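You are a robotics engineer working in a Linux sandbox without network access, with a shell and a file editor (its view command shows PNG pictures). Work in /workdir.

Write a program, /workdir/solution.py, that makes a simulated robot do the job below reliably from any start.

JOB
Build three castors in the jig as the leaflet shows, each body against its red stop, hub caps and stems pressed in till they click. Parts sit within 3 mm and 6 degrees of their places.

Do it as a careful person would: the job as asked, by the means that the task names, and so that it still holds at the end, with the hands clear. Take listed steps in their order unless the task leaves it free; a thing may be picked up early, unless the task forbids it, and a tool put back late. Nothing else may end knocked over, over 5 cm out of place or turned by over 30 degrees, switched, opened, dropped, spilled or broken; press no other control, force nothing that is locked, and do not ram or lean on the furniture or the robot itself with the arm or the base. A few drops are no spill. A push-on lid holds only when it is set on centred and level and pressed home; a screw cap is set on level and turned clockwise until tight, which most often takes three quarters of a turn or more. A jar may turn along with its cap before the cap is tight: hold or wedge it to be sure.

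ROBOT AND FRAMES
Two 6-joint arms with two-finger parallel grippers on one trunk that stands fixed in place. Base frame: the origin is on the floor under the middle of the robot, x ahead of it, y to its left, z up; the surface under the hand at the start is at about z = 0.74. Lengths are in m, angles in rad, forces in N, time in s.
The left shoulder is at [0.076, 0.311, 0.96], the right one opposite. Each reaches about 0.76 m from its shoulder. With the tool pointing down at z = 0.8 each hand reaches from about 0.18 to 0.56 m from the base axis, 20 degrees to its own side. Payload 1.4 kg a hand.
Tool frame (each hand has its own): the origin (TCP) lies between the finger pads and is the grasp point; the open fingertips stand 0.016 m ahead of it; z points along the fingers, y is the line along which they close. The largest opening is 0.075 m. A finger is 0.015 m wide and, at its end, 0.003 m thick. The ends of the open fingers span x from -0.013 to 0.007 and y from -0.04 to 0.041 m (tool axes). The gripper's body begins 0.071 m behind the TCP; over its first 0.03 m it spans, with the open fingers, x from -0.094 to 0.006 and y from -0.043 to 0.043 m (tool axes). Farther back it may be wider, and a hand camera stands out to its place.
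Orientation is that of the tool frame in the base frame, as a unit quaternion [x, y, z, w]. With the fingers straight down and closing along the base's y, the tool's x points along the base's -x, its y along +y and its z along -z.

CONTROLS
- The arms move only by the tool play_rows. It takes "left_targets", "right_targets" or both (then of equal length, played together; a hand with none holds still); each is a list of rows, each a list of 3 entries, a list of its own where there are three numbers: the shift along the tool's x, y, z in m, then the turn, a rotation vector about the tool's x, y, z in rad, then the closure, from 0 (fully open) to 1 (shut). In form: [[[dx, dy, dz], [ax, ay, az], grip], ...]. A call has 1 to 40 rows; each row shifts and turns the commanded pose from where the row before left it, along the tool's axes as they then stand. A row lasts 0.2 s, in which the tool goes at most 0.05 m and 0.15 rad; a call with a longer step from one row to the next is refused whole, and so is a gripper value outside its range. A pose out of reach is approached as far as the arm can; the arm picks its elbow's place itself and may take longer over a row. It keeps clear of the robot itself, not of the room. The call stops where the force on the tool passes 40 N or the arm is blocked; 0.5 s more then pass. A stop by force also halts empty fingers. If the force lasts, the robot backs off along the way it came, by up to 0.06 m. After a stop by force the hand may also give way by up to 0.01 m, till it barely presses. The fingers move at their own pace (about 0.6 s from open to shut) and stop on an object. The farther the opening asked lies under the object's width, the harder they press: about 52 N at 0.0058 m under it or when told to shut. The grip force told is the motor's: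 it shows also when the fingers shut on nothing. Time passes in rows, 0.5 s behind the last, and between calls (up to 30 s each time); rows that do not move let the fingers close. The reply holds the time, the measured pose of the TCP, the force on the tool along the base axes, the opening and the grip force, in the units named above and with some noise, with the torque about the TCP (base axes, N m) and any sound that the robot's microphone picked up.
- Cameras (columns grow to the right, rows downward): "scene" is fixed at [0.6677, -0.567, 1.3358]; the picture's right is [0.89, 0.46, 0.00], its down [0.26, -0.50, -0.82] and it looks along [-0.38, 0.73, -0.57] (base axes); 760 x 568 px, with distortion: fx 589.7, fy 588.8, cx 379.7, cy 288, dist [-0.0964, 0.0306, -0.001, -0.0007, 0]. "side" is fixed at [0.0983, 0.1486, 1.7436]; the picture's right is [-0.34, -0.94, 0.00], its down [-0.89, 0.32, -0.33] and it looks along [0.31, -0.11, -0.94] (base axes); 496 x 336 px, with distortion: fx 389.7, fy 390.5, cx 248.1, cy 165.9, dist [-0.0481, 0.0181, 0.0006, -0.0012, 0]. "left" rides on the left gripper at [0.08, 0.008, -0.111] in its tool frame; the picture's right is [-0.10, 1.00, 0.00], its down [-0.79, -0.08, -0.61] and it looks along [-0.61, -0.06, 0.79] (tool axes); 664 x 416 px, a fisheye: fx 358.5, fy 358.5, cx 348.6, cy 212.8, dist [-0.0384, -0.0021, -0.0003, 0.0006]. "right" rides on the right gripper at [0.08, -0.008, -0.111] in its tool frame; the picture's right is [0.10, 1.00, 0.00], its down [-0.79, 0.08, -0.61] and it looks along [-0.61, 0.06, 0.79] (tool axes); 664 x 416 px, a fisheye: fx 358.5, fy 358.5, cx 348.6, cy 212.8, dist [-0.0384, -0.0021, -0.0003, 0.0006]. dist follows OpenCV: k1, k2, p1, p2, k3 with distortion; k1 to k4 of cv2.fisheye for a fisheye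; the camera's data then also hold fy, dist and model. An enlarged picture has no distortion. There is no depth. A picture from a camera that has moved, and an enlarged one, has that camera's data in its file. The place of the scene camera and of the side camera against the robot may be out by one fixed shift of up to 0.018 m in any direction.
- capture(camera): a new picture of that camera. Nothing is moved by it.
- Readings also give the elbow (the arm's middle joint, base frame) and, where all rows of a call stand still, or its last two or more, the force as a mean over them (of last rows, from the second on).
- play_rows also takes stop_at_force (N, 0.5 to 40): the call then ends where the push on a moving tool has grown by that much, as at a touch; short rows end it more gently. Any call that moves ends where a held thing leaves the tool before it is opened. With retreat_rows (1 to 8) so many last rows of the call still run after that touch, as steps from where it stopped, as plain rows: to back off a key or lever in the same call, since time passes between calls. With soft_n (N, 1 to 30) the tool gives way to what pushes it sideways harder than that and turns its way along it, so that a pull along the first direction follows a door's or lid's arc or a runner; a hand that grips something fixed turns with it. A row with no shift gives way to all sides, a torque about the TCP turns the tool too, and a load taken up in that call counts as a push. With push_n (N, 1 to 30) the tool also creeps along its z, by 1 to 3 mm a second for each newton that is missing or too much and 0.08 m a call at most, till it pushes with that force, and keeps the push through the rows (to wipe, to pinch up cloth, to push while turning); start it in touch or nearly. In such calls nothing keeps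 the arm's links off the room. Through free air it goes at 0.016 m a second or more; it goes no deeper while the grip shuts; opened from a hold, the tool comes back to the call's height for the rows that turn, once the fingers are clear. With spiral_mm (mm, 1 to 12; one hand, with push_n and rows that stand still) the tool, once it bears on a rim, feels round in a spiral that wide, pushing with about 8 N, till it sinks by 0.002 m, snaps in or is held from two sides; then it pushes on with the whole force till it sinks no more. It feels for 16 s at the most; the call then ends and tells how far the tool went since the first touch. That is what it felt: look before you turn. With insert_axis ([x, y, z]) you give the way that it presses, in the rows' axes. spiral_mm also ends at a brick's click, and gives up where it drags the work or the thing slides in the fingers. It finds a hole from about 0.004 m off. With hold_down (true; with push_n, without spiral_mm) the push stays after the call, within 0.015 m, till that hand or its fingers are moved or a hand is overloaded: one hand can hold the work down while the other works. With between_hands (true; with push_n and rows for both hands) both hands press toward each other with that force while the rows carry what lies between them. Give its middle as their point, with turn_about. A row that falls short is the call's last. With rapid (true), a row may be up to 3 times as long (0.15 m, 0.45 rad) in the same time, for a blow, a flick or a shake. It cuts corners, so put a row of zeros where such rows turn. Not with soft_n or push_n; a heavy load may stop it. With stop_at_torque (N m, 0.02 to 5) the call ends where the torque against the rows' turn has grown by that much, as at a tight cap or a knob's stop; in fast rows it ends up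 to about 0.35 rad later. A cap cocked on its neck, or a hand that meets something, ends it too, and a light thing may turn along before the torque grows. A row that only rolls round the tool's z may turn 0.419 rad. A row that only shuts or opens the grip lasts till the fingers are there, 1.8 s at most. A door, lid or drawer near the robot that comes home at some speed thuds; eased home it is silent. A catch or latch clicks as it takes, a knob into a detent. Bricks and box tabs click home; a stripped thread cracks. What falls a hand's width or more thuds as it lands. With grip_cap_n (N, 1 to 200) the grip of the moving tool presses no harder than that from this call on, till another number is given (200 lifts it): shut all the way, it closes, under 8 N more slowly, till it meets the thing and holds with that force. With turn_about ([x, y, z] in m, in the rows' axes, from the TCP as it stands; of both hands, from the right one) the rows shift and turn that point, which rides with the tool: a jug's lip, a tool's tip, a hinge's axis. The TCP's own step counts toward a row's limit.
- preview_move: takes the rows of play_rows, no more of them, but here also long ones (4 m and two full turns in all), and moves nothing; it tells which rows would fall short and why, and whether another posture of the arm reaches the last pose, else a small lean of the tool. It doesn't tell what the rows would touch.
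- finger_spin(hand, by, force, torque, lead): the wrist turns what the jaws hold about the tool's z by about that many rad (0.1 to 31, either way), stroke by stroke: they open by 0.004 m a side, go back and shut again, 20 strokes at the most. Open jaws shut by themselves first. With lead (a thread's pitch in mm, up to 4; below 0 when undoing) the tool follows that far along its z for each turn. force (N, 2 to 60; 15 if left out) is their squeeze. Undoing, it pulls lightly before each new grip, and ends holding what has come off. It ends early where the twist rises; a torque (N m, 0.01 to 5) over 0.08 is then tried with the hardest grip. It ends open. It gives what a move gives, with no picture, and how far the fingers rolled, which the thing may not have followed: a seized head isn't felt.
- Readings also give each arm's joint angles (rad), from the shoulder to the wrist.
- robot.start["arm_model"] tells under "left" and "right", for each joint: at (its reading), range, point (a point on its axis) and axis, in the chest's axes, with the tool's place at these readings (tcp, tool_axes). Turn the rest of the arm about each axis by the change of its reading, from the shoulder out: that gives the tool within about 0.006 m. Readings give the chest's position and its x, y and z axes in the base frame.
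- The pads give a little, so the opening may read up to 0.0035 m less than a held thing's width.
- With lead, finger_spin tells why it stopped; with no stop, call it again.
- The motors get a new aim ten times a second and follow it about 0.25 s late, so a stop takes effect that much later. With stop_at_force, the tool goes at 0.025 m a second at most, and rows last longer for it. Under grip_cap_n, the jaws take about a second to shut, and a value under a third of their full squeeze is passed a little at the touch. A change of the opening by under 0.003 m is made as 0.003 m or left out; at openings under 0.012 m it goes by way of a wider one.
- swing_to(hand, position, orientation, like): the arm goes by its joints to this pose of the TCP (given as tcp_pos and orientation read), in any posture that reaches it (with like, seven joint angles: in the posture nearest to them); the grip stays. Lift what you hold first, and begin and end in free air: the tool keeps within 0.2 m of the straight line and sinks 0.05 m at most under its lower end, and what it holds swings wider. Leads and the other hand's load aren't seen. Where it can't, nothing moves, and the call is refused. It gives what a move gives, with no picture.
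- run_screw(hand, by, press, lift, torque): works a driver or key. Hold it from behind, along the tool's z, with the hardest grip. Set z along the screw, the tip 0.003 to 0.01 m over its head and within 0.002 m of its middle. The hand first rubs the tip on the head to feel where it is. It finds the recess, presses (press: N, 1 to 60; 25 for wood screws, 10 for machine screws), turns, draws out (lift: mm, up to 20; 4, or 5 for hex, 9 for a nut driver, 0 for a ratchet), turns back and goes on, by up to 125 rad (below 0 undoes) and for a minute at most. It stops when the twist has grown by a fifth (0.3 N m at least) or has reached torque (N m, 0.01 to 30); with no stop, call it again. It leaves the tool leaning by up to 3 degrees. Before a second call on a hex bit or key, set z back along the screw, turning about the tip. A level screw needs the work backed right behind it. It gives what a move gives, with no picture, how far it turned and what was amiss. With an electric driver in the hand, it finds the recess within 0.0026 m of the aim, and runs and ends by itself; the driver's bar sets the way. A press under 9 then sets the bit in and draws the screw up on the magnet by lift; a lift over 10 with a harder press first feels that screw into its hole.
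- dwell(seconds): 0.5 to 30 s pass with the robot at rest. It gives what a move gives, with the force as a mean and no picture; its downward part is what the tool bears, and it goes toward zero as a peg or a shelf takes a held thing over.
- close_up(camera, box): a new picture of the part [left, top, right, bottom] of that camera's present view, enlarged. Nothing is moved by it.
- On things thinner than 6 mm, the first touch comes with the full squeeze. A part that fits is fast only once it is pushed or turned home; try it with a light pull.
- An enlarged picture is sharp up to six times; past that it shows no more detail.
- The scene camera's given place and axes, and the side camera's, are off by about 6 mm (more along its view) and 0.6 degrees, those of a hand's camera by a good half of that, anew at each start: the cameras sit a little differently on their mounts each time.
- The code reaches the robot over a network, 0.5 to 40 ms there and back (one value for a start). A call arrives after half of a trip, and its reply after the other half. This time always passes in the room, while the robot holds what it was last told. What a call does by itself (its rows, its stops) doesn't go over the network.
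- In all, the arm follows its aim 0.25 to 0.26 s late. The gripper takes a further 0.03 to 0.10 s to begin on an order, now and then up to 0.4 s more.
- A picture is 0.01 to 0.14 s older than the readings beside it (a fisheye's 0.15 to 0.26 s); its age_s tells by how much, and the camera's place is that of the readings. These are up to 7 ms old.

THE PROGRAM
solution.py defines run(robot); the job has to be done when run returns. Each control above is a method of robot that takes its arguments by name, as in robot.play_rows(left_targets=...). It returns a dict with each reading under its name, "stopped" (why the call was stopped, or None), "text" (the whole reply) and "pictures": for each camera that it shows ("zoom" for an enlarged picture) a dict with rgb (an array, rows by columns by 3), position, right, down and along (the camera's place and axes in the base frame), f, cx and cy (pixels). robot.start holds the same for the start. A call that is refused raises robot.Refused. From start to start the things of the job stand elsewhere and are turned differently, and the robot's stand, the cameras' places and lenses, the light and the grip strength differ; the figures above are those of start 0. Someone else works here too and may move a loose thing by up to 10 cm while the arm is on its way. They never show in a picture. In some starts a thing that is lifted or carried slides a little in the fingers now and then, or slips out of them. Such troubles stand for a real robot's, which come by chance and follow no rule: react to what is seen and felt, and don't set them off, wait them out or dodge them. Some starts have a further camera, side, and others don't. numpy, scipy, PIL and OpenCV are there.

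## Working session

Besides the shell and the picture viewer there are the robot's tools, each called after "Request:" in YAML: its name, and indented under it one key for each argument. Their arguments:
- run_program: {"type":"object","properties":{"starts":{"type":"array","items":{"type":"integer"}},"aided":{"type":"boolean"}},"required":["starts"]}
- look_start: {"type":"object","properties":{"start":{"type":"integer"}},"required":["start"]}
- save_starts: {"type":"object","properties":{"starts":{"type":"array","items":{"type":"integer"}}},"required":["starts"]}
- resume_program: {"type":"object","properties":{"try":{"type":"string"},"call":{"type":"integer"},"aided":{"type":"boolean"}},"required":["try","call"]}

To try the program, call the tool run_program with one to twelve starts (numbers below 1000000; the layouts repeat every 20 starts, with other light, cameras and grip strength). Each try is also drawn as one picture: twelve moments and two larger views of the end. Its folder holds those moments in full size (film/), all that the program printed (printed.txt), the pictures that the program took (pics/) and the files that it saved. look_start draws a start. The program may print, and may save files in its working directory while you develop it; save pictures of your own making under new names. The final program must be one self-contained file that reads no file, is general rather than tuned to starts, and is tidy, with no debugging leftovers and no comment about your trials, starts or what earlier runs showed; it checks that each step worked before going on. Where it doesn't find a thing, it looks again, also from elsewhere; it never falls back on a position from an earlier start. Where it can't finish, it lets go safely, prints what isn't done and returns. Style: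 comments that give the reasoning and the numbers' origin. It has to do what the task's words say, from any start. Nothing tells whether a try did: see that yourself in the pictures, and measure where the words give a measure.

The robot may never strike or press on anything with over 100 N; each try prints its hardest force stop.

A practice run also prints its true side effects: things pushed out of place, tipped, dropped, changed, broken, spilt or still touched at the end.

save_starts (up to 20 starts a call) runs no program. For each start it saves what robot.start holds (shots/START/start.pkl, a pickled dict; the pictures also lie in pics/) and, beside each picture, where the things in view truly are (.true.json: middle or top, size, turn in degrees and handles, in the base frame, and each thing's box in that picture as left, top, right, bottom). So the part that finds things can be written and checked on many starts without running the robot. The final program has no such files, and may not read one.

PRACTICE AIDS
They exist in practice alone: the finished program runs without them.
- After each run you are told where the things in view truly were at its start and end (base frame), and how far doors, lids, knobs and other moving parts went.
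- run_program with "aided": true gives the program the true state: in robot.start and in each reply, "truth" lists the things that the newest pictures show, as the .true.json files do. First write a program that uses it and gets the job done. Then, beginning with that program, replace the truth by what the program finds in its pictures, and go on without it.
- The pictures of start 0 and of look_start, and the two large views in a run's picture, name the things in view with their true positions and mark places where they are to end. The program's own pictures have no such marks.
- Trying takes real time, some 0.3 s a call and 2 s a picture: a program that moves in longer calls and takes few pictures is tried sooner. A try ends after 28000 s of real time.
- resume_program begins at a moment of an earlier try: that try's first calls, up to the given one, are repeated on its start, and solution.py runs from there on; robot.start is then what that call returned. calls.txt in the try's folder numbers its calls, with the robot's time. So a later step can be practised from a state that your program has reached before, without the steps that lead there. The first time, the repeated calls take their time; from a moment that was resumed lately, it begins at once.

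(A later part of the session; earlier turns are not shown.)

```bash
cd /workdir && cat runs/031_start34/log.txt | cut -c1-200 | head -80; wc -l src/*
```

```text
  2 -8 0.76 0.18 0 0.10 x 164 model 35 False
  2 -8 0.76 0.30 0 0.10 x 184 model -22 True
  2 -8 0.76 0.30 30 0.10 x 190 model -28 True
  2 -8 0.78 0.18 0 0.10 x 166 model -38 True
  2 -8 0.78 0.30 0 0.10 x 176 model -30 True
  2 -8 0.78 0.30 30 0.10 x 190 model -26 True
  2 -8 0.80 0.18 0 0.10 x 168 model -36 True
  2 -8 0.80 0.30 0 0.10 x 200 model -6 True
  2 -8 0.80 0.30 30 0.10 x 190 model -14 True
  2 -8 0.82 0.18 0 0.10 x 168 model -36 True
  2 -8 0.82 0.30 0 0.10 x 206 model -0 True
  2 -8 0.82 0.30 30 0.10 x 196 model -8 True
  2 -20 0.76 0.18 0 0.10 x 164 model 63 False
  2 -20 0.76 0.30 0 0.10 x 164 model 63 False
  2 -20 0.76 0.30 30 0.10 x 180 model -27 True
  2 -20 0.78 0.18 0 0.10 x 164 model 72 False
  2 -20 0.78 0.30 0 0.10 x 166 model -42 True
  2 -20 0.78 0.30 30 0.10 x 182 model -25 True
  2 -20 0.80 0.18 0 0.10 x 168 model -40 True
  2 -20 0.80 0.30 0 0.10 x 174 model -34 True
  2 -20 0.80 0.30 30 0.10 x 186 model -21 True
  2 -20 0.82 0.18 0 0.10 x 172 model -36 True
  2 -20 0.82 0.30 0 0.10 x 180 model -28 True
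  2 -20 0.82 0.30 30 0.10 x 190 model -17 True
  2 -32 0.76 0.18 0 0.10 x 164 model 69 False
  2 -32 0.76 0.30 0 0.10 x 164 model 69 False
  2 -32 0.76 0.30 30 0.10 x 174 model -36 True
  2 -32 0.78 0.18 0 0.10 x 164 model 69 False
  2 -32 0.78 0.30 0 0.10 x 164 model 69 False
  2 -32 0.78 0.30 30 0.10 x 180 model -30 True
  2 -32 0.80 0.18 0 0.10 x 168 model -42 True
  2 -32 0.80 0.30 0 0.10 x 168 model -42 True
  2 -32 0.80 0.30 30 0.10 x 188 model -22 True
  2 -32 0.82 0.18 0 0.10 x 174 model -37 True
  2 -32 0.82 0.30 0 0.10 x 174 model -37 True
  2 -32 0.82 0.30 30 0.10 x 192 model -18 True
  2 -44 0.76 0.18 0 0.10 x 164 model 67 False
  2 -44 0.76 0.30 0 0.10 x 164 model 67 False
  2 -44 0.76 0.30 30 0.10 x 164 model 68 False
  2 -44 0.78 0.18 0 0.10 x 164 model 67 False
  2 -44 0.78 0.30 0 0.10 x 164 model 67 False
  2 -44 0.78 0.30 30 0.10 x 174 model -38 True
  2 -44 0.80 0.18 0 0.10 x 168 model -42 True
  2 -44 0.80 0.30 0 0.10 x 168 model -42 True
  2 -44 0.80 0.30 30 0.10 x 188 model -24 True
  2 -44 0.82 0.18 0 0.10 x 174 model -39 True
  2 -44 0.82 0.30 0 0.10 x 174 model -39 True
  2 -44 0.82 0.30 30 0.10 x 194 model -18 True
  2 -20 0.78 0.18 0 0.10 x 164 model 72 False
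  2 -20 0.78 0.18 0 0.50 x 164 model 72 False
  2 -20 0.78 0.18 0 1.00 x 164 model 72 False
  2 every row is in reach
  2 cpu 0.32
   103 src/00_head.py
   260 src/10_shapes.py
   198 src/20_vision.py
    49 src/25_search.py
   344 src/30_arm.py
   260 src/40_bench.py
    93 src/45_finding.py
   440 src/50_handling.py
   125 src/55_lookout.py
   315 src/60_job.py
  2187 total
```

```bash
cd /workdir && cat src/00_head* src/10_shapes*
```

```text
"""Builds three castors in the jig, in the order of the leaflet."""
import itertools
from collections import Counter, namedtuple

import cv2
import numpy as np
from scipy.spatial import ConvexHull
from scipy.spatial.transform import Rotation

MM = 0.001
DEG = np.pi / 180
EX, EY, EZ = np.eye(3)


# ---------------------------------------------------------------- rigid motions

def pose(R=np.eye(3), p=(0, 0, 0)):
    T = np.eye(4)
    T[:3, :3], T[:3, 3] = R, p
    return T


def shift(x, y, z):
    return pose(p=(x, y, z))


def moved(T, d):
    """T carried along by d, which is given in the frame that T is given in."""
    return pose(T[:3, :3], T[:3, 3] + d)


def inv(T):
    return pose(T[:3, :3].T, -T[:3, :3].T @ T[:3, 3])


def skew(v):
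    return np.array([[0, -v[2], v[1]], [v[2], 0, -v[0]], [-v[1], v[0], 0]])


def rot(v):
    return cv2.Rodrigues(np.array(v, float))[0]


def rotvec(R):
    return Rotation.from_matrix(R).as_rotvec()


def nudge(x):
    """The motion that six small numbers (shift, turn) stand for."""
    return pose(rot(x[3:]), x[:3])


def gap(A, B):
    """The six numbers with B = A @ nudge(...)."""
    D = inv(A) @ B
    return np.r_[D[:3, 3], rotvec(D[:3, :3])]


def adjoint(T):
    """Carries a nudge from T's own frame into the frame that T is given in."""
    R = T[:3, :3]
    return np.block([[R, skew(T[:3, 3]) @ R], [np.zeros((3, 3)), R]])


def apply(T, P):
    return np.asarray(P, float) @ T[:3, :3].T + T[:3, 3]


def unit(v):
    return v / (np.linalg.norm(v, axis=-1, keepdims=True) + 1e-12)


def norm(v):
    return float(np.linalg.norm(v))


def wrap(a):
    return (a + np.pi) % (2 * np.pi) - np.pi


def heading(v):
    return float(np.arctan2(v[1], v[0]))


def nearest_rotation(M):
    U, _, V = np.linalg.svd(M)
    return U @ V


def swing(a, b):
    """The shortest turn that takes direction a to direction b."""
    c = np.cross(a, b)
    return rot(unit(c) * np.arctan2(norm(c), np.dot(a, b)))


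def flat(x, y, z, yaw=0.0):
    return pose(rot(EZ * yaw), (x, y, z))


def spread(shift_sd, turn_sd):
    """Root of a pose's covariance, from standard deviations along and about its axes."""
    return np.diag(np.r_[np.broadcast_to(shift_sd, 3), np.broadcast_to(turn_sd, 3)])


# ---------------------------------------------------------------- shapes
# All sizes were measured in enlarged pictures of the hand's camera, scaled by the 50 mm wheel.

# What an edge is known by: weights on the step of log R, G, B from outside to inside, and the step
# that counts in full. Ratios of colours hardly change with shadow, exposure or colour cast.
ANY, BLUE, RED, DARK, GREY, BRASS, LIGHT = range(7)
EDGE_WEIGHTS = np.array([[0, 0, 0], [-1, 0, 1], [1, -1, 0], [-1 / 3] * 3, [-1, 0, 1], [1, 0, -1], [1 / 3] * 3])
EDGE_STEP = np.array([0.20, 0.35, 0.40, 0.30, 0.25, 0.35, 0.25])


class Solid:
    """A convex piece. It hides what is behind it, and the hands keep clear of it."""

    def __init__(self, corners, pitch=4 * MM):
        hull = ConvexHull(corners)
        self.planes = np.unique(np.round(hull.equations, 6), axis=0)
        self.corners = hull.points[hull.vertices]
        self.middle = (self.corners.min(0) + self.corners.max(0)) / 2
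        self.radius = np.linalg.norm(self.corners - self.middle, axis=1).max()
        points = [self.corners]
        for i, others in enumerate(hull.neighbors):
            for k, j in enumerate(others):
                if j > i and hull.equations[i, :3] @ hull.equations[j, :3] < 0.999:
                    a, b = hull.points[np.delete(hull.simplices[i], k)]
                    points.append(np.linspace(a, b, int(norm(b - a) / pitch) + 2)[1:-1])
        self.points = np.vstack(points)

    def distance(self, P):
        return (P @ self.planes[:, :3].T + self.planes[:, 3]).max(-1)

    def blocks(self, eye, P, margin):
        a = self.planes[:, :3] @ eye + self.planes[:, 3] - margin
        b = P @ self.planes[:, :3].T + self.planes[:, 3] - margin
        t = a / np.where(np.abs(a - b) < 1e-12, 1e-12, a - b)
        enter = np.where((a > 0) & (b <= 0), t, 0).max(1)
        leave = np.where((a <= 0) & (b > 0), t, 1).min(1)
        return (enter < leave) & ~((a > 0) & (b > 0)).any(1)


def drum(r, z0, z1, x=0.0, y=0.0):
    a = np.arange(16) * np.pi / 8
    return Solid(MM * np.array([(x + r * np.cos(t), y + r * np.sin(t), z) for t in a for z in (z0, z1)]))


def block(x0, x1, y0, y1, z0, z1, pitch=4 * MM):
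    return Solid(MM * np.array(list(itertools.product((x0, x1), (y0, y1), (z0, z1))), float), pitch)


class Shape:
    """A thing as the cameras see it: sampled edges, each between two faces, and its solids.

    An edge is an outline where just one of its faces is turned to the eye and a crease where both
    are. Each use is given as (kind of edge, coarsest picture that shows it in mm a pixel) or None.
    """

    def __init__(self, name, solids):
        self.name, self.solids = name, solids
        self.samples, self.limbs = np.zeros((0, 17)), []

    def add(self, P, along, face_a, face_b, outline, crease, group):
        uses = np.r_[outline or (0, 0), crease or (0, 0), group]
        columns = [np.broadcast_to(v, (len(P), 3)) for v in (P * MM, along, face_a, face_b)]
        self.samples = np.vstack([self.samples, np.hstack(columns + [np.tile(uses, (len(P), 1))])])

    def line(self, a, b, face_a, face_b, outline=None, crease=None, n=10, group=0):
        a, b = np.array(a, float), np.array(b, float)
        self.add(np.linspace(a, b, n + 2)[1:-1], unit(b - a), face_a, face_b, outline, crease, group)

    def circle(self, r, z, face_a, face_b, outline=None, crease=None, n=48, at=(0, 0), arc=(0, 360),
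               frame=np.eye(4), group=0):
        """Faces are given as the (radial, axial) parts of their normals."""
        a = np.radians(arc[0] + (np.arange(n) + 0.5) / n * (arc[1] - arc[0]))
        out = np.c_[np.cos(a), np.sin(a), 0 * a]
        R = frame[:3, :3]
        faces = [unit(out * f[0] + EZ * f[1]) @ R.T for f in (face_a, face_b)]
        self.add(apply(frame, out * r + [*at, z]), np.cross(EZ, out) @ R.T, *faces, outline, crease, group)

    def limb(self, r, z0, z1, kind, n=10, group=0):
        """The two sides of a cylinder about z, which wander with the eye."""
        self.limbs.append((r * MM, np.linspace(z0, z1, n) * MM, kind, group))

    def edges(self, eye, mm_per_pixel):
        """Points, tangents, outward directions, kinds and groups of the edges that face the eye."""
        S = self.samples
        P, along, A, B = S[:, :3], S[:, 3:6], S[:, 6:9], S[:, 9:12]
        view = unit(eye - P)
        fa, fb = (A * view).sum(1), (B * view).sum(1)
        outline = (fa * fb <= 0) & (S[:, 13] >= mm_per_pixel)
        # A crease beside a face seen edge-on runs into the next edge, so it needs some width.
        crease = (np.minimum(fa, fb) > 0.12) & (S[:, 15] >= mm_per_pixel)
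        keep = outline | crease
        rows = [np.c_[P, along, np.where(outline[:, None], A + B, A - B),
                      np.where(outline, S[:, 12], S[:, 14]), S[:, 16]][keep]]
        for r, z, kind, group in self.limbs:
            if np.hypot(*eye[:2]) > 1.5 * r:
                for side in (-1, 1):
                    a = heading(eye) + side * np.arccos(r / np.hypot(*eye[:2]))
                    out = np.array([np.cos(a), np.sin(a), 0])
                    rows.append(np.c_[out * r + np.outer(z, EZ), np.tile(np.r_[EZ, out, kind, group], (len(z), 1))])
        E = np.vstack(rows)
        for solid in self.solids:
            E = E[~solid.blocks(eye, E[:, :3], -0.7 * MM)]
        return E[:, :3], E[:, 3:6], E[:, 6:9], E[:, 9].astype(int), E[:, 10].astype(int)


UP, DOWN, OUT, IN, UP_OUT, DOWN_OUT, UP_IN = (0, 1), (0, -1), (1, 0), (-1, 0), (1, 1), (1, -1), (-1, 1)
ALWAYS = 9.0
PITCH = 90 * MM            # between nests, along the jig's y
PLATE = 10.2 * MM          # the jig's frame lies on the board, under the middle nest
BOARD = 8.5 * MM           # the board's top over the table's
NEST_FLOOR = PLATE + 2.8 * MM
AXLE_LENGTH, WHEEL_HEIGHT, BODY_HEIGHT, CAP_HEIGHT, STEM_LENGTH = 63.4 * MM, 17 * MM, 18 * MM, 12 * MM, 46 * MM
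STEM_PIN = 20 * MM         # the plain end, up to the collar, goes into the body
COLLAR = 23.6 * MM         # from the stem's outer end to its collar, which stands 2.5 mm proud of the shank
STOP_BACK = 14.5 * MM
SOCKET = np.array([-40, -23, 9]) * MM


def jig_shape():
    top = PLATE / MM
    solids = [block(-50, 50, -144, 135, 0, top, 10 * MM)]
    for y in (-90, 0, 90):
        solids.append(block(2.5, 14.5, y - 39, y - 27, top, top + 35.5))
    s = Shape('jig', solids)
    # The nests' rings as full drums, and as walls in short pieces for looking at what stands inside.
    s.rings = [drum(30, top, top + 9.2, y=y) for y in (-90, 0, 90)]
    s.walls = [Solid(MM * np.array([(r * np.cos(t), y + r * np.sin(t), z) for r in (26, 30) for z in (top, top + 9.2)
                                    for t in (a, a + np.pi / 6)])) for a in np.arange(12) * np.pi / 6 for y in (-90, 0, 90)]
    for k, y in enumerate((-90, 0, 90)):
        ring = dict(at=(0, y), group=k)
        s.circle(29.94, top, OUT, DOWN, (BLUE, ALWAYS), **ring)
        s.circle(29.94, top + 9.2, UP, OUT, (BLUE, ALWAYS), (ANY, 0.25), **ring)
        s.circle(25.55, top + 8.3, UP_IN, IN, None, (ANY, 0.25), **ring)
        s.circle(10.57, top + 0.65, IN, DOWN, (BLUE, ALWAYS), n=24, **ring)
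        # The stop's edges are rounded, which draws its outline in by 0.3 mm.
        corners = [(2.7, y - 38.9), (14.15, y - 38.9), (14.15, y - 27.1), (2.7, y - 27.1)]
        normals = [-EY, EX, EY, -EX]
        for i, (a, b) in enumerate(zip(corners, corners[1:] + corners[:1])):
            s.line((*a, top + 35.3), (*b, top + 35.3), EZ, normals[i], (RED, ALWAYS), n=6, group=k)
            s.line((*a, top + 11), (*a, top + 35), normals[i], normals[i - 1], (RED, ALWAYS), n=10, group=k)
    return s


def wheel_shape():
    s = Shape('wheel', [drum(25, 1.8, 15.2), drum(23.2, 0, 17)])
    s.circle(21.15, 17, UP, IN, (LIGHT, ALWAYS), (LIGHT, ALWAYS), n=72)
    s.circle(23.2, 17, UP, UP_OUT, (ANY, ALWAYS), None)
    s.circle(25, 15.2, UP_OUT, OUT, (ANY, ALWAYS), (ANY, 0.3))
    s.circle(25, 1.8, OUT, DOWN_OUT, (ANY, ALWAYS))
    s.circle(23.2, 0, DOWN_OUT, DOWN, (ANY, 0.3))
    s.circle(9, 17.1, UP, OUT, (ANY, 0.3), None, n=24)
    s.circle(4.35, 15.9, UP_IN, IN, (LIGHT, 0.3), (LIGHT, 0.3), n=20)
    s.limb(25, 3, 14, ANY, 6)
    return s


def body_shape():
    """Origin in the bore on the underside; the socket looks along -x."""
    a, b = np.array([-26.1, -12.2]), np.array([2.0, -22.3])
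    arc = [heading(p) % (2 * np.pi) + side * np.arccos(20 / norm(p)) for p, side in ((b, 1), (a, -1))]
    arc[0] -= 2 * np.pi
    tb, ta = [20 * np.array([np.cos(t), np.sin(t)]) for t in arc]
    rim = [20 * np.array([np.cos(t), np.sin(t)]) for t in np.linspace(*arc, 11)] + [a, b]
    s = Shape('body', [Solid(MM * np.array([(*p, z) for p in rim for z in (0, 18)])), block(-40, 2, -34, -12, 0, 18)])
    s.circle(19.75, 18, UP, OUT, (DARK, ALWAYS), (ANY, 0.3), n=48, arc=np.degrees(arc))
    s.circle(19.92, 0.4, OUT, DOWN, (DARK, ALWAYS), n=48, arc=np.degrees(arc))
    chain = [ta, a, (-40, -12.2), (-40, -34), (2, -34), b, tb]
    normals = [unit(np.array([q[1] - p[1], p[0] - q[0], 0])) for p, q in zip(chain, chain[1:])]
    for p, q, face in zip(chain, chain[1:], normals):
        n = int(norm(np.subtract(q, p)) / 1.8)
        s.line((*p, 18) - 0.12 * face, (*q, 18) - 0.12 * face, EZ, face, (DARK, ALWAYS), (ANY, 0.3), n)
        s.line((*p, 0.25), (*q, 0.25), face, -EZ, (DARK, ALWAYS), None, n)
    for i in (2, 3, 4):
        corner = np.array(chain[i]) - 0.3 * (normals[i] + normals[i - 1])[:2]
        s.line((*corner, 0), (*corner, 18), normals[i], normals[i - 1], (DARK, ALWAYS), n=8)
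    s.circle(4.66, 18, UP, IN, (LIGHT, 0.7), (LIGHT, 0.3), n=24)
    s.circle(5.2, -0.3, UP, IN, (ANY, 0.3), (ANY, 0.3), n=72, frame=pose(rot(-EY * np.pi / 2), SOCKET / MM), group=1)
    return s


def axle_shape():
    """Origin under the head, z towards the tip."""
    s = Shape('axle', [drum(10, 0, 2.6), drum(4, 0, 63.4)])
    s.circle(9.3, 0, DOWN_OUT, DOWN, (ANY, 0.3), (ANY, 0.2), n=32, group=1)
    s.circle(10, 0.6, OUT, DOWN_OUT, (ANY, ALWAYS), (ANY, 0.2), n=32, group=1)
    s.circle(9.95, 2.6, UP, OUT, (ANY, ALWAYS), (ANY, 0.3), n=32, group=1)
    s.circle(4, 61.8, UP_OUT, OUT, (ANY, ALWAYS), (ANY, 0.3), n=16, group=2)
    s.circle(2.5, 63.4, UP, UP_OUT, (ANY, ALWAYS), (ANY, 0.3), n=16, group=2)
    s.limb(4, 5, 60, ANY, 24)
    return s


def cap_shape():
    s = Shape('cap', [drum(11, 0, 8.5), drum(9.5, 8, 11)])
    s.circle(10.95, 0.3, OUT, DOWN, (RED, ALWAYS))
    s.circle(10.97, 8.1, (1, 0.4), OUT, (RED, ALWAYS), None)
    s.circle(9.5, 11, UP, (1, 0.4), (RED, ALWAYS), (ANY, 0.15))
    s.limb(10.92, 1, 7.5, RED, 6)
    return s


def stem_shape():
    """Origin at the end with the brass ring, z towards the plain end."""
    s = Shape('stem', [drum(5.5, 0.5, 24), drum(8, 23.6, 26), drum(5, 26, 45.5)])
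    s.circle(4.5, 0, DOWN_OUT, DOWN, (ANY, ALWAYS), (ANY, 0.3), n=20)
    s.circle(5.52, 1, OUT, DOWN_OUT, (ANY, ALWAYS), (ANY, 0.3), n=20)
    s.circle(5.55, 5.05, (1, -0.01), (1, 0.01), None, (BRASS, ALWAYS), n=24, group=1)
    s.circle(5.55, 8.1, (1, 0.01), (1, -0.01), None, (BRASS, ALWAYS), n=24, group=1)
    s.circle(8, 23.6, OUT, DOWN, (ANY, ALWAYS), (ANY, 0.3), n=32)
    s.circle(8, 25.7, UP, OUT, (ANY, ALWAYS), (ANY, 0.3), n=32)
    s.circle(4.95, 44.6, UP_OUT, OUT, (ANY, ALWAYS), None, n=20, group=2)
    s.circle(3.5, 46, UP, UP_OUT, (ANY, ALWAYS), None, n=20, group=2)
    s.limb(5.53, 2, 22, ANY, 12)
    s.limb(5.02, 28, 44, ANY, 10, group=2)
    return s


JIG, WHEEL, BODY, AXLE, CAP, STEM = jig_shape(), wheel_shape(), body_shape(), axle_shape(), cap_shape(), stem_shape()


# A finger's cross-sections in the tool frame: z, x of its back, y of its pad and of its outside (mm).
FINGER = [(16, -6, 0, 2.0), (-13, -32.5, 0.4, 7.5), (-41, -60, 1.8, 18.5), (-71, -94, 2.5, 25)]
FINGER_FRONT = 6
PADS = EZ * 12 * MM        # the middle of the pads
WIDEST = 75 * MM


def finger_solids(side):
    rings = [[(x, side * y, z) for x in (FINGER_FRONT, back) for y in (pad, outside)] for z, back, pad, outside in FINGER]
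    return [Solid(MM * np.array(a + b, float), pitch) for a, b, pitch in zip(rings, rings[1:], (2 * MM, 4 * MM, 6 * MM))]


FINGERS = {side: finger_solids(side) for side in (-1, 1)}
# The slide, the wrist, the camera's boom and the camera (either hand's).
PALM = [block(-96, 8, -43, 43, -93, -71, 8 * MM), block(-125, -13, -33, 33, -250, -93, 15 * MM),
        block(-15, 80, -14, 14, -130, -116, 8 * MM), block(70, 110, -22, 22, -142, -103, 8 * MM)]


def hand_solids(opening):
    """(solid, pose in the tool frame) for the whole hand."""
    return ([(s, shift(0, side * opening / 2, 0)) for side in (-1, 1) for s in FINGERS[side]]
            + [(s, np.eye(4)) for s in PALM])


def open_fingers_shape():
    """The outline of the wide open fingers, by which the camera's true place on the hand is found."""
    s = Shape('fingers', [])
    outline = [((5.7, 2.3, 14), (5.7, 6.9, -12), (1, 0, 0), (-0.5, 1, 0.2), 16),
               ((5.7, 8.3, -16), (5.7, 17.4, -38), (1, 0, 0), (-0.5, 1, 0.4), 12),
               ((5, 0.45, 15.8), (-5, 0.25, 15.8), (0, -1, 0), (0, 0, 1), 10),
               ((-7, 0, 14.5), (-28, 0.7, -8), (0, -1, 0), (-1, 0, 1), 20)]
    for side in (-1, 1):
        at, flip = EY * side * WIDEST / 2 / MM, np.array([1, side, 1])
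        for a, b, face_a, face_b, n in outline:
            s.line(at + flip * a, at + flip * b, flip * face_a, flip * face_b, (DARK, ALWAYS), n=n, group=side)
    return s


OPEN_FINGERS = open_fingers_shape()
```

```bash
cd /workdir && cat src/30_arm*
```

```text
# ---------------------------------------------------------------- arms

JOINTS = [0, 1, 3, 4, 5, 6]                    # of the seven that are read, the third is a dummy
STRAIGHT = np.array([0, 0, 0, 0, np.pi / 2, 0])
FINGERS_DOWN = np.diag([-1.0, 1.0, -1.0])
ROW_UNITS = np.repeat([0.1 * MM, 0.01 * DEG], 3)
STIFFNESS = np.array([80, 80, 80, 10, 10, 10])  # N m/rad: motor torque over lag, pressing on the board
# Rad by which a joint comes to rest short of its aim when it slides down and up, give or take 3 mrad.
LAG = np.array([[-3.6, -14, -8, -6, -4, -5], [3.3, 10, 5, 4.5, 4.5, 4.7]]) * 1e-3
FRICTION = (LAG[1] - LAG[0]) / 2
FLEX = np.array([1.5, 1.5, 1.5, 9, 12, 12]) * 1e-3   # rad/(N m) that a link gives behind its motor
PLAY = np.array([2.5, 0.7, 0.7, 1.2, 1.5, 1.0]) * 1e-3   # rad of backlash and such that no model tells
# The robot halts a hand that nears the slab under its shoulders. The slab's front and top in the chest's
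# frame, and the balls (tool frame, radius) that have to keep off it, were mapped with preview_move.
SLAB_FRONT, SLAB_TOP, PEDESTAL = 0.16, -0.12, 0.05
BULK = np.array([(80, 0, -111, 32), (0, 0, 16, 42), *[(x, y, -71, 38) for x in (8, -96) for y in (-43, 43)]]) * MM


class Trouble(Exception):
    """A step did not go as it should have."""


class Stopped(Trouble):
    """The robot ended a move early."""


class Hopeless(Trouble):
    """Another try would not help."""


class Linkage:
    """An arm as its readings describe it, in the chest's frame: a turret, three parallel joints, a wrist."""

    def __init__(self, model):
        at, point, axis, ends = (np.array(model[k], float)[JOINTS] for k in ('at', 'point', 'axis', 'range'))
        tool = nearest_rotation(np.transpose(model['tool_axes']))
        self.foot = np.r_[point[0, :2], point[1, 2]]
        self.inset = norm(point[1] - self.foot)
        self.upper, self.fore = norm(point[2] - point[1]), norm(point[3] - point[2])
        side = np.cross(EZ, unit((point[3] - self.foot) * [1, 1, 0]))
        link = rot(side * at[1:4].sum()) @ EZ
        self.sign = np.sign([axis[0, 2], *(axis[1:4] @ side), axis[4] @ np.cross(link, side), -axis[5] @ tool[:, 2]])
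        forearm = point[3] - point[2]
        self.crook = np.arctan2(forearm @ np.cross(side, EZ), forearm[2]) - at[1] - at[2]
        self.link = (point[4] - point[3]) @ link
        self.offset = tool.T @ (model['tcp'] - point[3] - self.link * link)
        self.low, self.high = np.sort((ends - STRAIGHT[:, None]) * self.sign[:, None]).T

    def angles(self, read):
        return self.sign * (np.array(read)[JOINTS] - STRAIGHT)

    def forward(self, a):
        """The tool's pose, and the axis of each joint and a point on it."""
        turret = rot(EZ * a[0])
        slopes = np.cumsum(a[1:4]) + [0, self.crook, 0]
        steps = (np.outer(np.sin(slopes), turret[:, 0]) + np.outer(np.cos(slopes), EZ)) * np.c_[[self.upper, self.fore, self.link]]
        points = np.cumsum(np.vstack([self.foot, self.inset * turret[:, 0], steps, np.zeros(3)]), 0)
        pitched = turret @ rot(EY * (slopes[2] - np.pi))
        leaned = pitched @ rot(EX * a[4])
        R = leaned @ rot(EZ * a[5]) @ FINGERS_DOWN
        axes = np.array([EZ, *[turret[:, 1]] * 3, pitched[:, 0], leaned[:, 2]])
        return pose(R, points[5] + R @ self.offset), axes, points

    def inverse(self, T):
        """The angles that put the tool there, with the elbow up; None beyond the arm's length."""
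        centre = T[:3, 3] - T[:3, :3] @ self.offset - self.foot
        turret = heading(centre)
        M = rot(-EZ * turret) @ T[:3, :3] @ FINGERS_DOWN
        slope = np.pi + np.arctan2(M[0, 2], M[2, 2])
        out = np.hypot(*centre[:2]) - self.inset - self.link * np.sin(slope)
        up = centre[2] - self.link * np.cos(slope)
        c = (out**2 + up**2 - self.upper**2 - self.fore**2) / (2 * self.upper * self.fore)
        if abs(c) > 0.999:
            return None
        bend = np.arccos(c)
        shoulder = np.arctan2(out, up) - np.arctan2(self.fore * np.sin(bend), self.upper + self.fore * c)
        elbow = bend - self.crook
        return np.array([turret, shoulder, elbow, slope - shoulder - elbow,
                         -np.arcsin(np.clip(M[1, 2], -1, 1)), np.arctan2(M[1, 0], M[1, 1])])

    def bend(self, a):
        return a[2] + self.crook

    def room(self, a):
        """How far the nearest joint is from its end; the stretched elbow counts as an end."""
        return min((a - self.low).min(), (self.high - a).min(), self.bend(a) - 0.25)

    def off_body(self, a):
        """How far the hand is from where the robot would halt it."""
        P = apply(self.forward(a)[0], BULK[:, :3])
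        slab = np.linalg.norm(np.maximum(P[:, ::2] - [SLAB_FRONT, SLAB_TOP], 0), axis=1)
        pedestal = np.linalg.norm(P[:, :2] - self.foot[:2], axis=1) - PEDESTAL
        return (np.minimum(slab, pedestal) - BULK[:, 3]).min()

    def weight(self, a):
        """Gravity's torque on each joint, from rough masses; the calibration takes up their errors."""
        T, axes, p = self.forward(a)
        centres = np.array([(p[1] + p[2]) / 2, (p[2] + p[3]) / 2, p[4], p[5], apply(T, (-0.04, 0, -0.09))])
        masses = np.array([1.3, 1.0, 0.45, 0.4, 0.7])
        beyond = np.triu(np.ones((6, 5)), -1) * masses
        arms = beyond @ centres - beyond.sum(1)[:, None] * p
        return (np.cross(arms, -9.81 * EZ) * axes).sum(1)


class Calibration:
    """Where the hand truly is in the jig's frame, learnt from every picture that shows the jig.

    The unknowns are the chest's pose (6), the zero of each joint (6), how much more each link sags
    than usual (6) and the camera's place on the hand (6).
    """

    def __init__(self, linkage, chest, mount):
        self.linkage, self.chest_guess, self.mount_guess = linkage, chest, mount
        self.prior = np.diag(np.r_[0.03, 0.03, 0.015, 0.003, 0.003, 0.08, 0.015, 0.025, 0.025, 0.04, 0.04, 0.06,
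                                   FLEX * 0.5, [3 * MM] * 3, [0.3 * DEG] * 3]**2)
        self.sightings = []
        self.adopt(np.zeros(24), self.prior)

    def adopt(self, x, cov):
        self.x, self.cov = x, cov
        self.chest, self.mount = self.chest_guess @ nudge(x[:6]), self.mount_guess @ nudge(x[18:])

    def set_mount(self, mount, cov):
        self.mount_guess, self.prior[18:, 18:] = mount, cov
        self.adopt(np.r_[self.x[:18], np.zeros(6)], self.prior)

    def error(self, weight):
        return self.x[6:12] + (FLEX + self.x[12:18]) * weight

    def frames(self, a, weight=None):
        """The tool's pose, and each joint's twist (shift of the jig's origin, turn) as a column."""
        T, axes, points = self.linkage.forward(a + self.error(self.linkage.weight(a) if weight is None else weight))
        axes = axes @ self.chest[:3, :3].T
        return self.chest @ T, np.hstack([np.cross(apply(self.chest, points), axes), axes]).T

    def solve(self, T):
        a = self.linkage.inverse(inv(self.chest) @ T)
        return None if a is None else a - self.error(self.linkage.weight(a - self.x[6:12]))

    def linear(self, a, weight):
        T, twists = self.frames(a, weight)
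        camera = T @ self.mount
        H = np.hstack([adjoint(self.chest), twists, twists * weight, adjoint(camera)])
        return camera, H, (twists * PLAY**2) @ twists.T

    def camera(self, a):
        """The camera's pose at these readings, and its covariance as a twist of the jig's frame."""
        camera, H, play = self.linear(a, self.linkage.weight(a))
        return camera, H @ self.cov @ H.T + play

    def learn(self, a, camera, cov):
        self.sightings.append((a, self.linkage.weight(a), camera, cov))
        for _ in range(4 if len(self.sightings) < 8 else 1):
            information = np.linalg.inv(self.prior)
            pull = -information @ self.x
            for a, weight, seen, cov in self.sightings:
                expected, H, play = self.linear(a, weight)
                miss = gap(np.eye(4), seen @ inv(expected))
                W = np.linalg.inv(cov + play)
                if len(self.sightings) > 4:
                    W /= 1 + miss @ W @ miss / 30    # a wild sighting counts for little
                information, pull = information + H.T @ W @ H, pull + H.T @ W @ miss
            cov = np.linalg.inv(information)
            self.adopt(self.x + cov @ pull, cov)


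class Arm:
    """Moves one arm by aims for its joints, since friction, stiffness and sag are all a matter of joints."""

    def __init__(self, robot, side):
        self.robot, self.side, self.clicks = robot, side, 0
        self.linkage = Linkage(robot.start['arm_model'][side])
        self.chest = pose(nearest_rotation(np.transpose(robot.start['chest axes'])), robot.start['chest position'])
        self.read(robot.start)
        self.lose_step()
        self.lens = Picture(robot.start['pictures'][side])
        self.calibration = Calibration(self.linkage, self.chest, inv(self.read_pose) @ self.lens.read_pose)
        self.drift = np.eye(4)       # what the last picture showed beyond the calibration
        self.band = LAG.copy()
        self.closure, self.squeeze = 0.0, 200
        self.held, self.grip, self.grasp = None, None, None    # the part, the grip on it, its pose in the tool's frame
        self.clearness = 1.0         # how well the held part showed last

    def call(self, control, **arguments):
        try:
            reply = getattr(self.robot, control)(**arguments)
        except self.robot.Refused as refusal:
            self.in_step = False
            raise Trouble(f'{control} was refused: {refusal}') from None
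        self.clicks += sum(line.startswith('heard') and ('snap' in line or 'click' in line) for line in reply['text'].splitlines())
        return reply

    def read(self, reply):
        self.reply = reply
        self.opening = reply[self.side + '_opening']
        self.read_pose = pose(Rotation.from_quat(reply[self.side + '_orientation']).as_matrix(), reply[self.side + '_tcp_pos'])
        # The angles are rounded to 1 mrad, the TCP to 0.1 mm: it gives the long links another digit.
        a = self.linkage.angles(reply[self.side + '_joint angles'])
        T, axes, points = self.linkage.forward(a)
        J = np.cross(axes, T[:3, 3] - points).T
        miss = apply(inv(self.chest), self.read_pose[:3, 3]) - T[:3, 3]
        self.angles = a + J.T @ np.linalg.solve(J @ J.T + 0.02 * np.eye(3), miss)

    def tool(self, a=None):
        return self.drift @ self.calibration.frames(self.angles if a is None else a)[0]

    def solve(self, T, room=0.03):
        a = self.calibration.solve(inv(self.drift) @ T)
        return a if a is not None and self.linkage.room(a) > room else None

    def levers(self, point):
        """How a point of the hand moves, and how the hand turns, for each joint."""
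        twists = self.calibration.frames(self.angles)[1]
        return np.vstack([twists[:3] - skew(point) @ twists[3:], twists[3:]])

    def lose_step(self):
        self.aim, self.in_step = self.angles + LAG.mean(0), False
        self.command = self.linkage.forward(self.aim)[0]

    def get_in_step(self):
        """Rows are relative to a commanded pose that no reading tells; swing_to sets it outright."""
        if self.in_step:
            return
        aim = self.angles + LAG.mean(0)
        T = self.chest @ self.linkage.forward(aim)[0]
        T[:3, 3] = T[:3, 3].round(4)
        try:
            self.read(self.call('swing_to', hand=self.side, position=T[:3, 3].tolist(),
                                orientation=Rotation.from_matrix(T[:3, :3]).as_quat().tolist(),
                                like=self.reply[self.side + '_joint angles']))
        except Trouble:
            return     # it is refused close to the robot's body; rows that are a little off lead away from there
        self.aim, self.command, self.band, self.in_step = aim, inv(self.chest) @ T, LAG.copy(), True

    def play(self, aims, opening=None, rest=1):
        """One row for each aim, then rows of rest."""
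        aims = list(aims) + [aims[-1] if len(aims) else self.aim] * rest
        if opening is not None:
            self.closure = float(np.clip(1 - opening / WIDEST, 0, 1))
        rows = []
        for aim in aims:
            start = self.command
            step = gap(start, self.linkage.forward(aim)[0])
            parts = int(max(norm(step[:3]) / 0.047, norm(step[3:]) / 0.145)) + 1
            for k in range(1, parts + 1):
                # The robot rounds a row to 0.1 mm and 0.01 degrees; what is rounded off goes into the next one.
                row = (gap(self.command, start @ nudge(step * k / parts)) / ROW_UNITS).round() * ROW_UNITS * (aim is not self.aim)
                self.command = self.command @ nudge(row)
                rows.append([*row.reshape(2, 3).tolist(), self.closure])
            self.aim = aim
        self.aim = self.aim.copy()
        for first in range(0, len(rows), 40):
            self.read(self.call('play_rows', **{self.side + '_targets': rows[first:first + 40]}, grip_cap_n=self.squeeze))
            # A row that falls short is no stop, but it leaves the commanded pose unknown all the same.
            reason = self.reply['stopped'] or next((key for key in self.reply if 'out of reach' in key), None)
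            if reason:
                self.lose_step()
                raise Stopped(reason)

    @property
    def bias(self):
        return self.band.mean(0)

    def follow(self, path, pace=30 * MM, free=True, opening=None):
        """Goes through these angles at up to `pace` a row, each aim ahead of its joint by the friction."""
        path = np.array([self.angles, *path])
        # A joint's turn is counted as the way it takes the tool; the wrist's somewhat more, for the turn itself.
        way = np.r_[0, np.cumsum(np.abs(np.diff(path, axis=0) * [0.5, 0.45, 0.4, 0.3, 0.3, 0.25]).max(1) + 1e-9)]
        rows = int(way[-1] / pace * 1.5) + 2
        marks = way[-1] * (1 - np.cos(np.linspace(0, np.pi, rows + 1))) / 2
        points = np.column_stack([np.interp(marks, way, column) for column in path.T])
        lag, aims, slid = self.bias, [], np.zeros(6)
        for before, point in zip(points, points[1:]):
            lag = np.clip(lag + (point - before) / 1.5e-3 * FRICTION, *self.band)
            slid = np.where(slid * (point - before) < 0, 0, slid) + point - before
            aims.append(point + lag)
        self.play(aims, opening)
        if free:
            # Friction changes with posture and load, so each joint that slid a good way tells it anew:
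            # slowly within the usual scatter, quickly beyond it.
            short = points[-1] - self.angles
            lesson = 0.6 * np.clip(short, -0.02, 0.02) - 0.45 * np.clip(short, -0.006, 0.006)
            self.band += np.array([slid < -0.008, slid > 0.008]) * lesson
            self.band[1] = np.maximum(self.band[1], self.band[0])
            self.in_step &= np.abs(short).max() < 0.03
            note('landed', short * 1e3) if np.abs(short).max() > 0.012 else None  # DEV

    def line(self, start, end):
        """The angles along a straight line of the tool."""
        step = gap(start, end)
        count = int(max(norm(step[:3]) / 0.01, norm(step[3:]) / 0.05)) + 1
        path = [self.solve(start @ nudge(step * k / count), 0.0) for k in range(1, count + 1)]
        if any(a is None for a in path):
            raise Trouble('the way leads out of reach')
        return path

    def glide(self, T, pace=10 * MM, free=True):
        self.follow(self.line(self.tool(), T), pace, free)

    def rise(self, height, pace=8 * MM):
        self.follow(self.line(self.tool(), self.tool(self.raised(self.angles, height))), pace)

    def raised(self, a, height):
        """The angles with the hand that much higher, drawn in towards the shoulder if need be."""
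        T = moved(self.tool(a), EZ * height)
        inward = unit((apply(self.calibration.chest, self.linkage.foot) - T[:3, 3]) * [1, 1, 0])
        for back in np.arange(0, 0.15, 0.01):
            b = self.solve(moved(T, inward * back))
            if b is not None:
                return b
        return a

    def steer(self, point, *steps):
        """The angles that shift a point of the hand by each of these short steps, with the last two
        joints left alone: asked for a mere few mrad, they would stick and then jump by a millimetre."""
        links = np.array([[1, 0, 0], [0, 1, 0], [0, 0, 1], [0, -1, -1], [0, 0, 0], [0, 0, 0]])
        J = self.levers(point)[:3] @ links
        return [self.angles + links @ np.linalg.solve(J, step) for step in steps]

    def relax(self):
        """Takes any load off the hand, so that it stays where it is when the fingers let go."""
        self.play(np.linspace(self.aim, self.angles + self.bias, 3)[1:], rest=0)

    def set_opening(self, opening, relaxed=True):
        """The fingers' motor shakes the arm, and joints that are still being pulled along would creep on."""
        self.play([self.angles + self.bias if relaxed else self.aim] * 3, opening, rest=0)

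    def pushing(self, point, force):
        """How far beyond their place the joints are to be aimed to push with this force at this point.

        The wrist is so soft (0.2 N/mm sideways) that a push by a shifted tool pose would twist the work."""
        return (self.levers(point)[:3].T @ force) * (1 / STIFFNESS + FLEX)

    def give(self, point, force):
        """How much farther than it is the point is read while it pushes with this force."""
        J = self.levers(point)[:3]
        return J @ (J.T @ force * FLEX)

    def load(self, point):
        """The force that the hand exerts at this point, from the joints' lag; friction blurs it by 2 N."""
        lag = self.aim - self.angles - self.bias
        J = self.levers(point)[:3].T / (STIFFNESS * FRICTION)[:, None]
        return np.linalg.lstsq(J, lag / FRICTION, rcond=None)[0]
```

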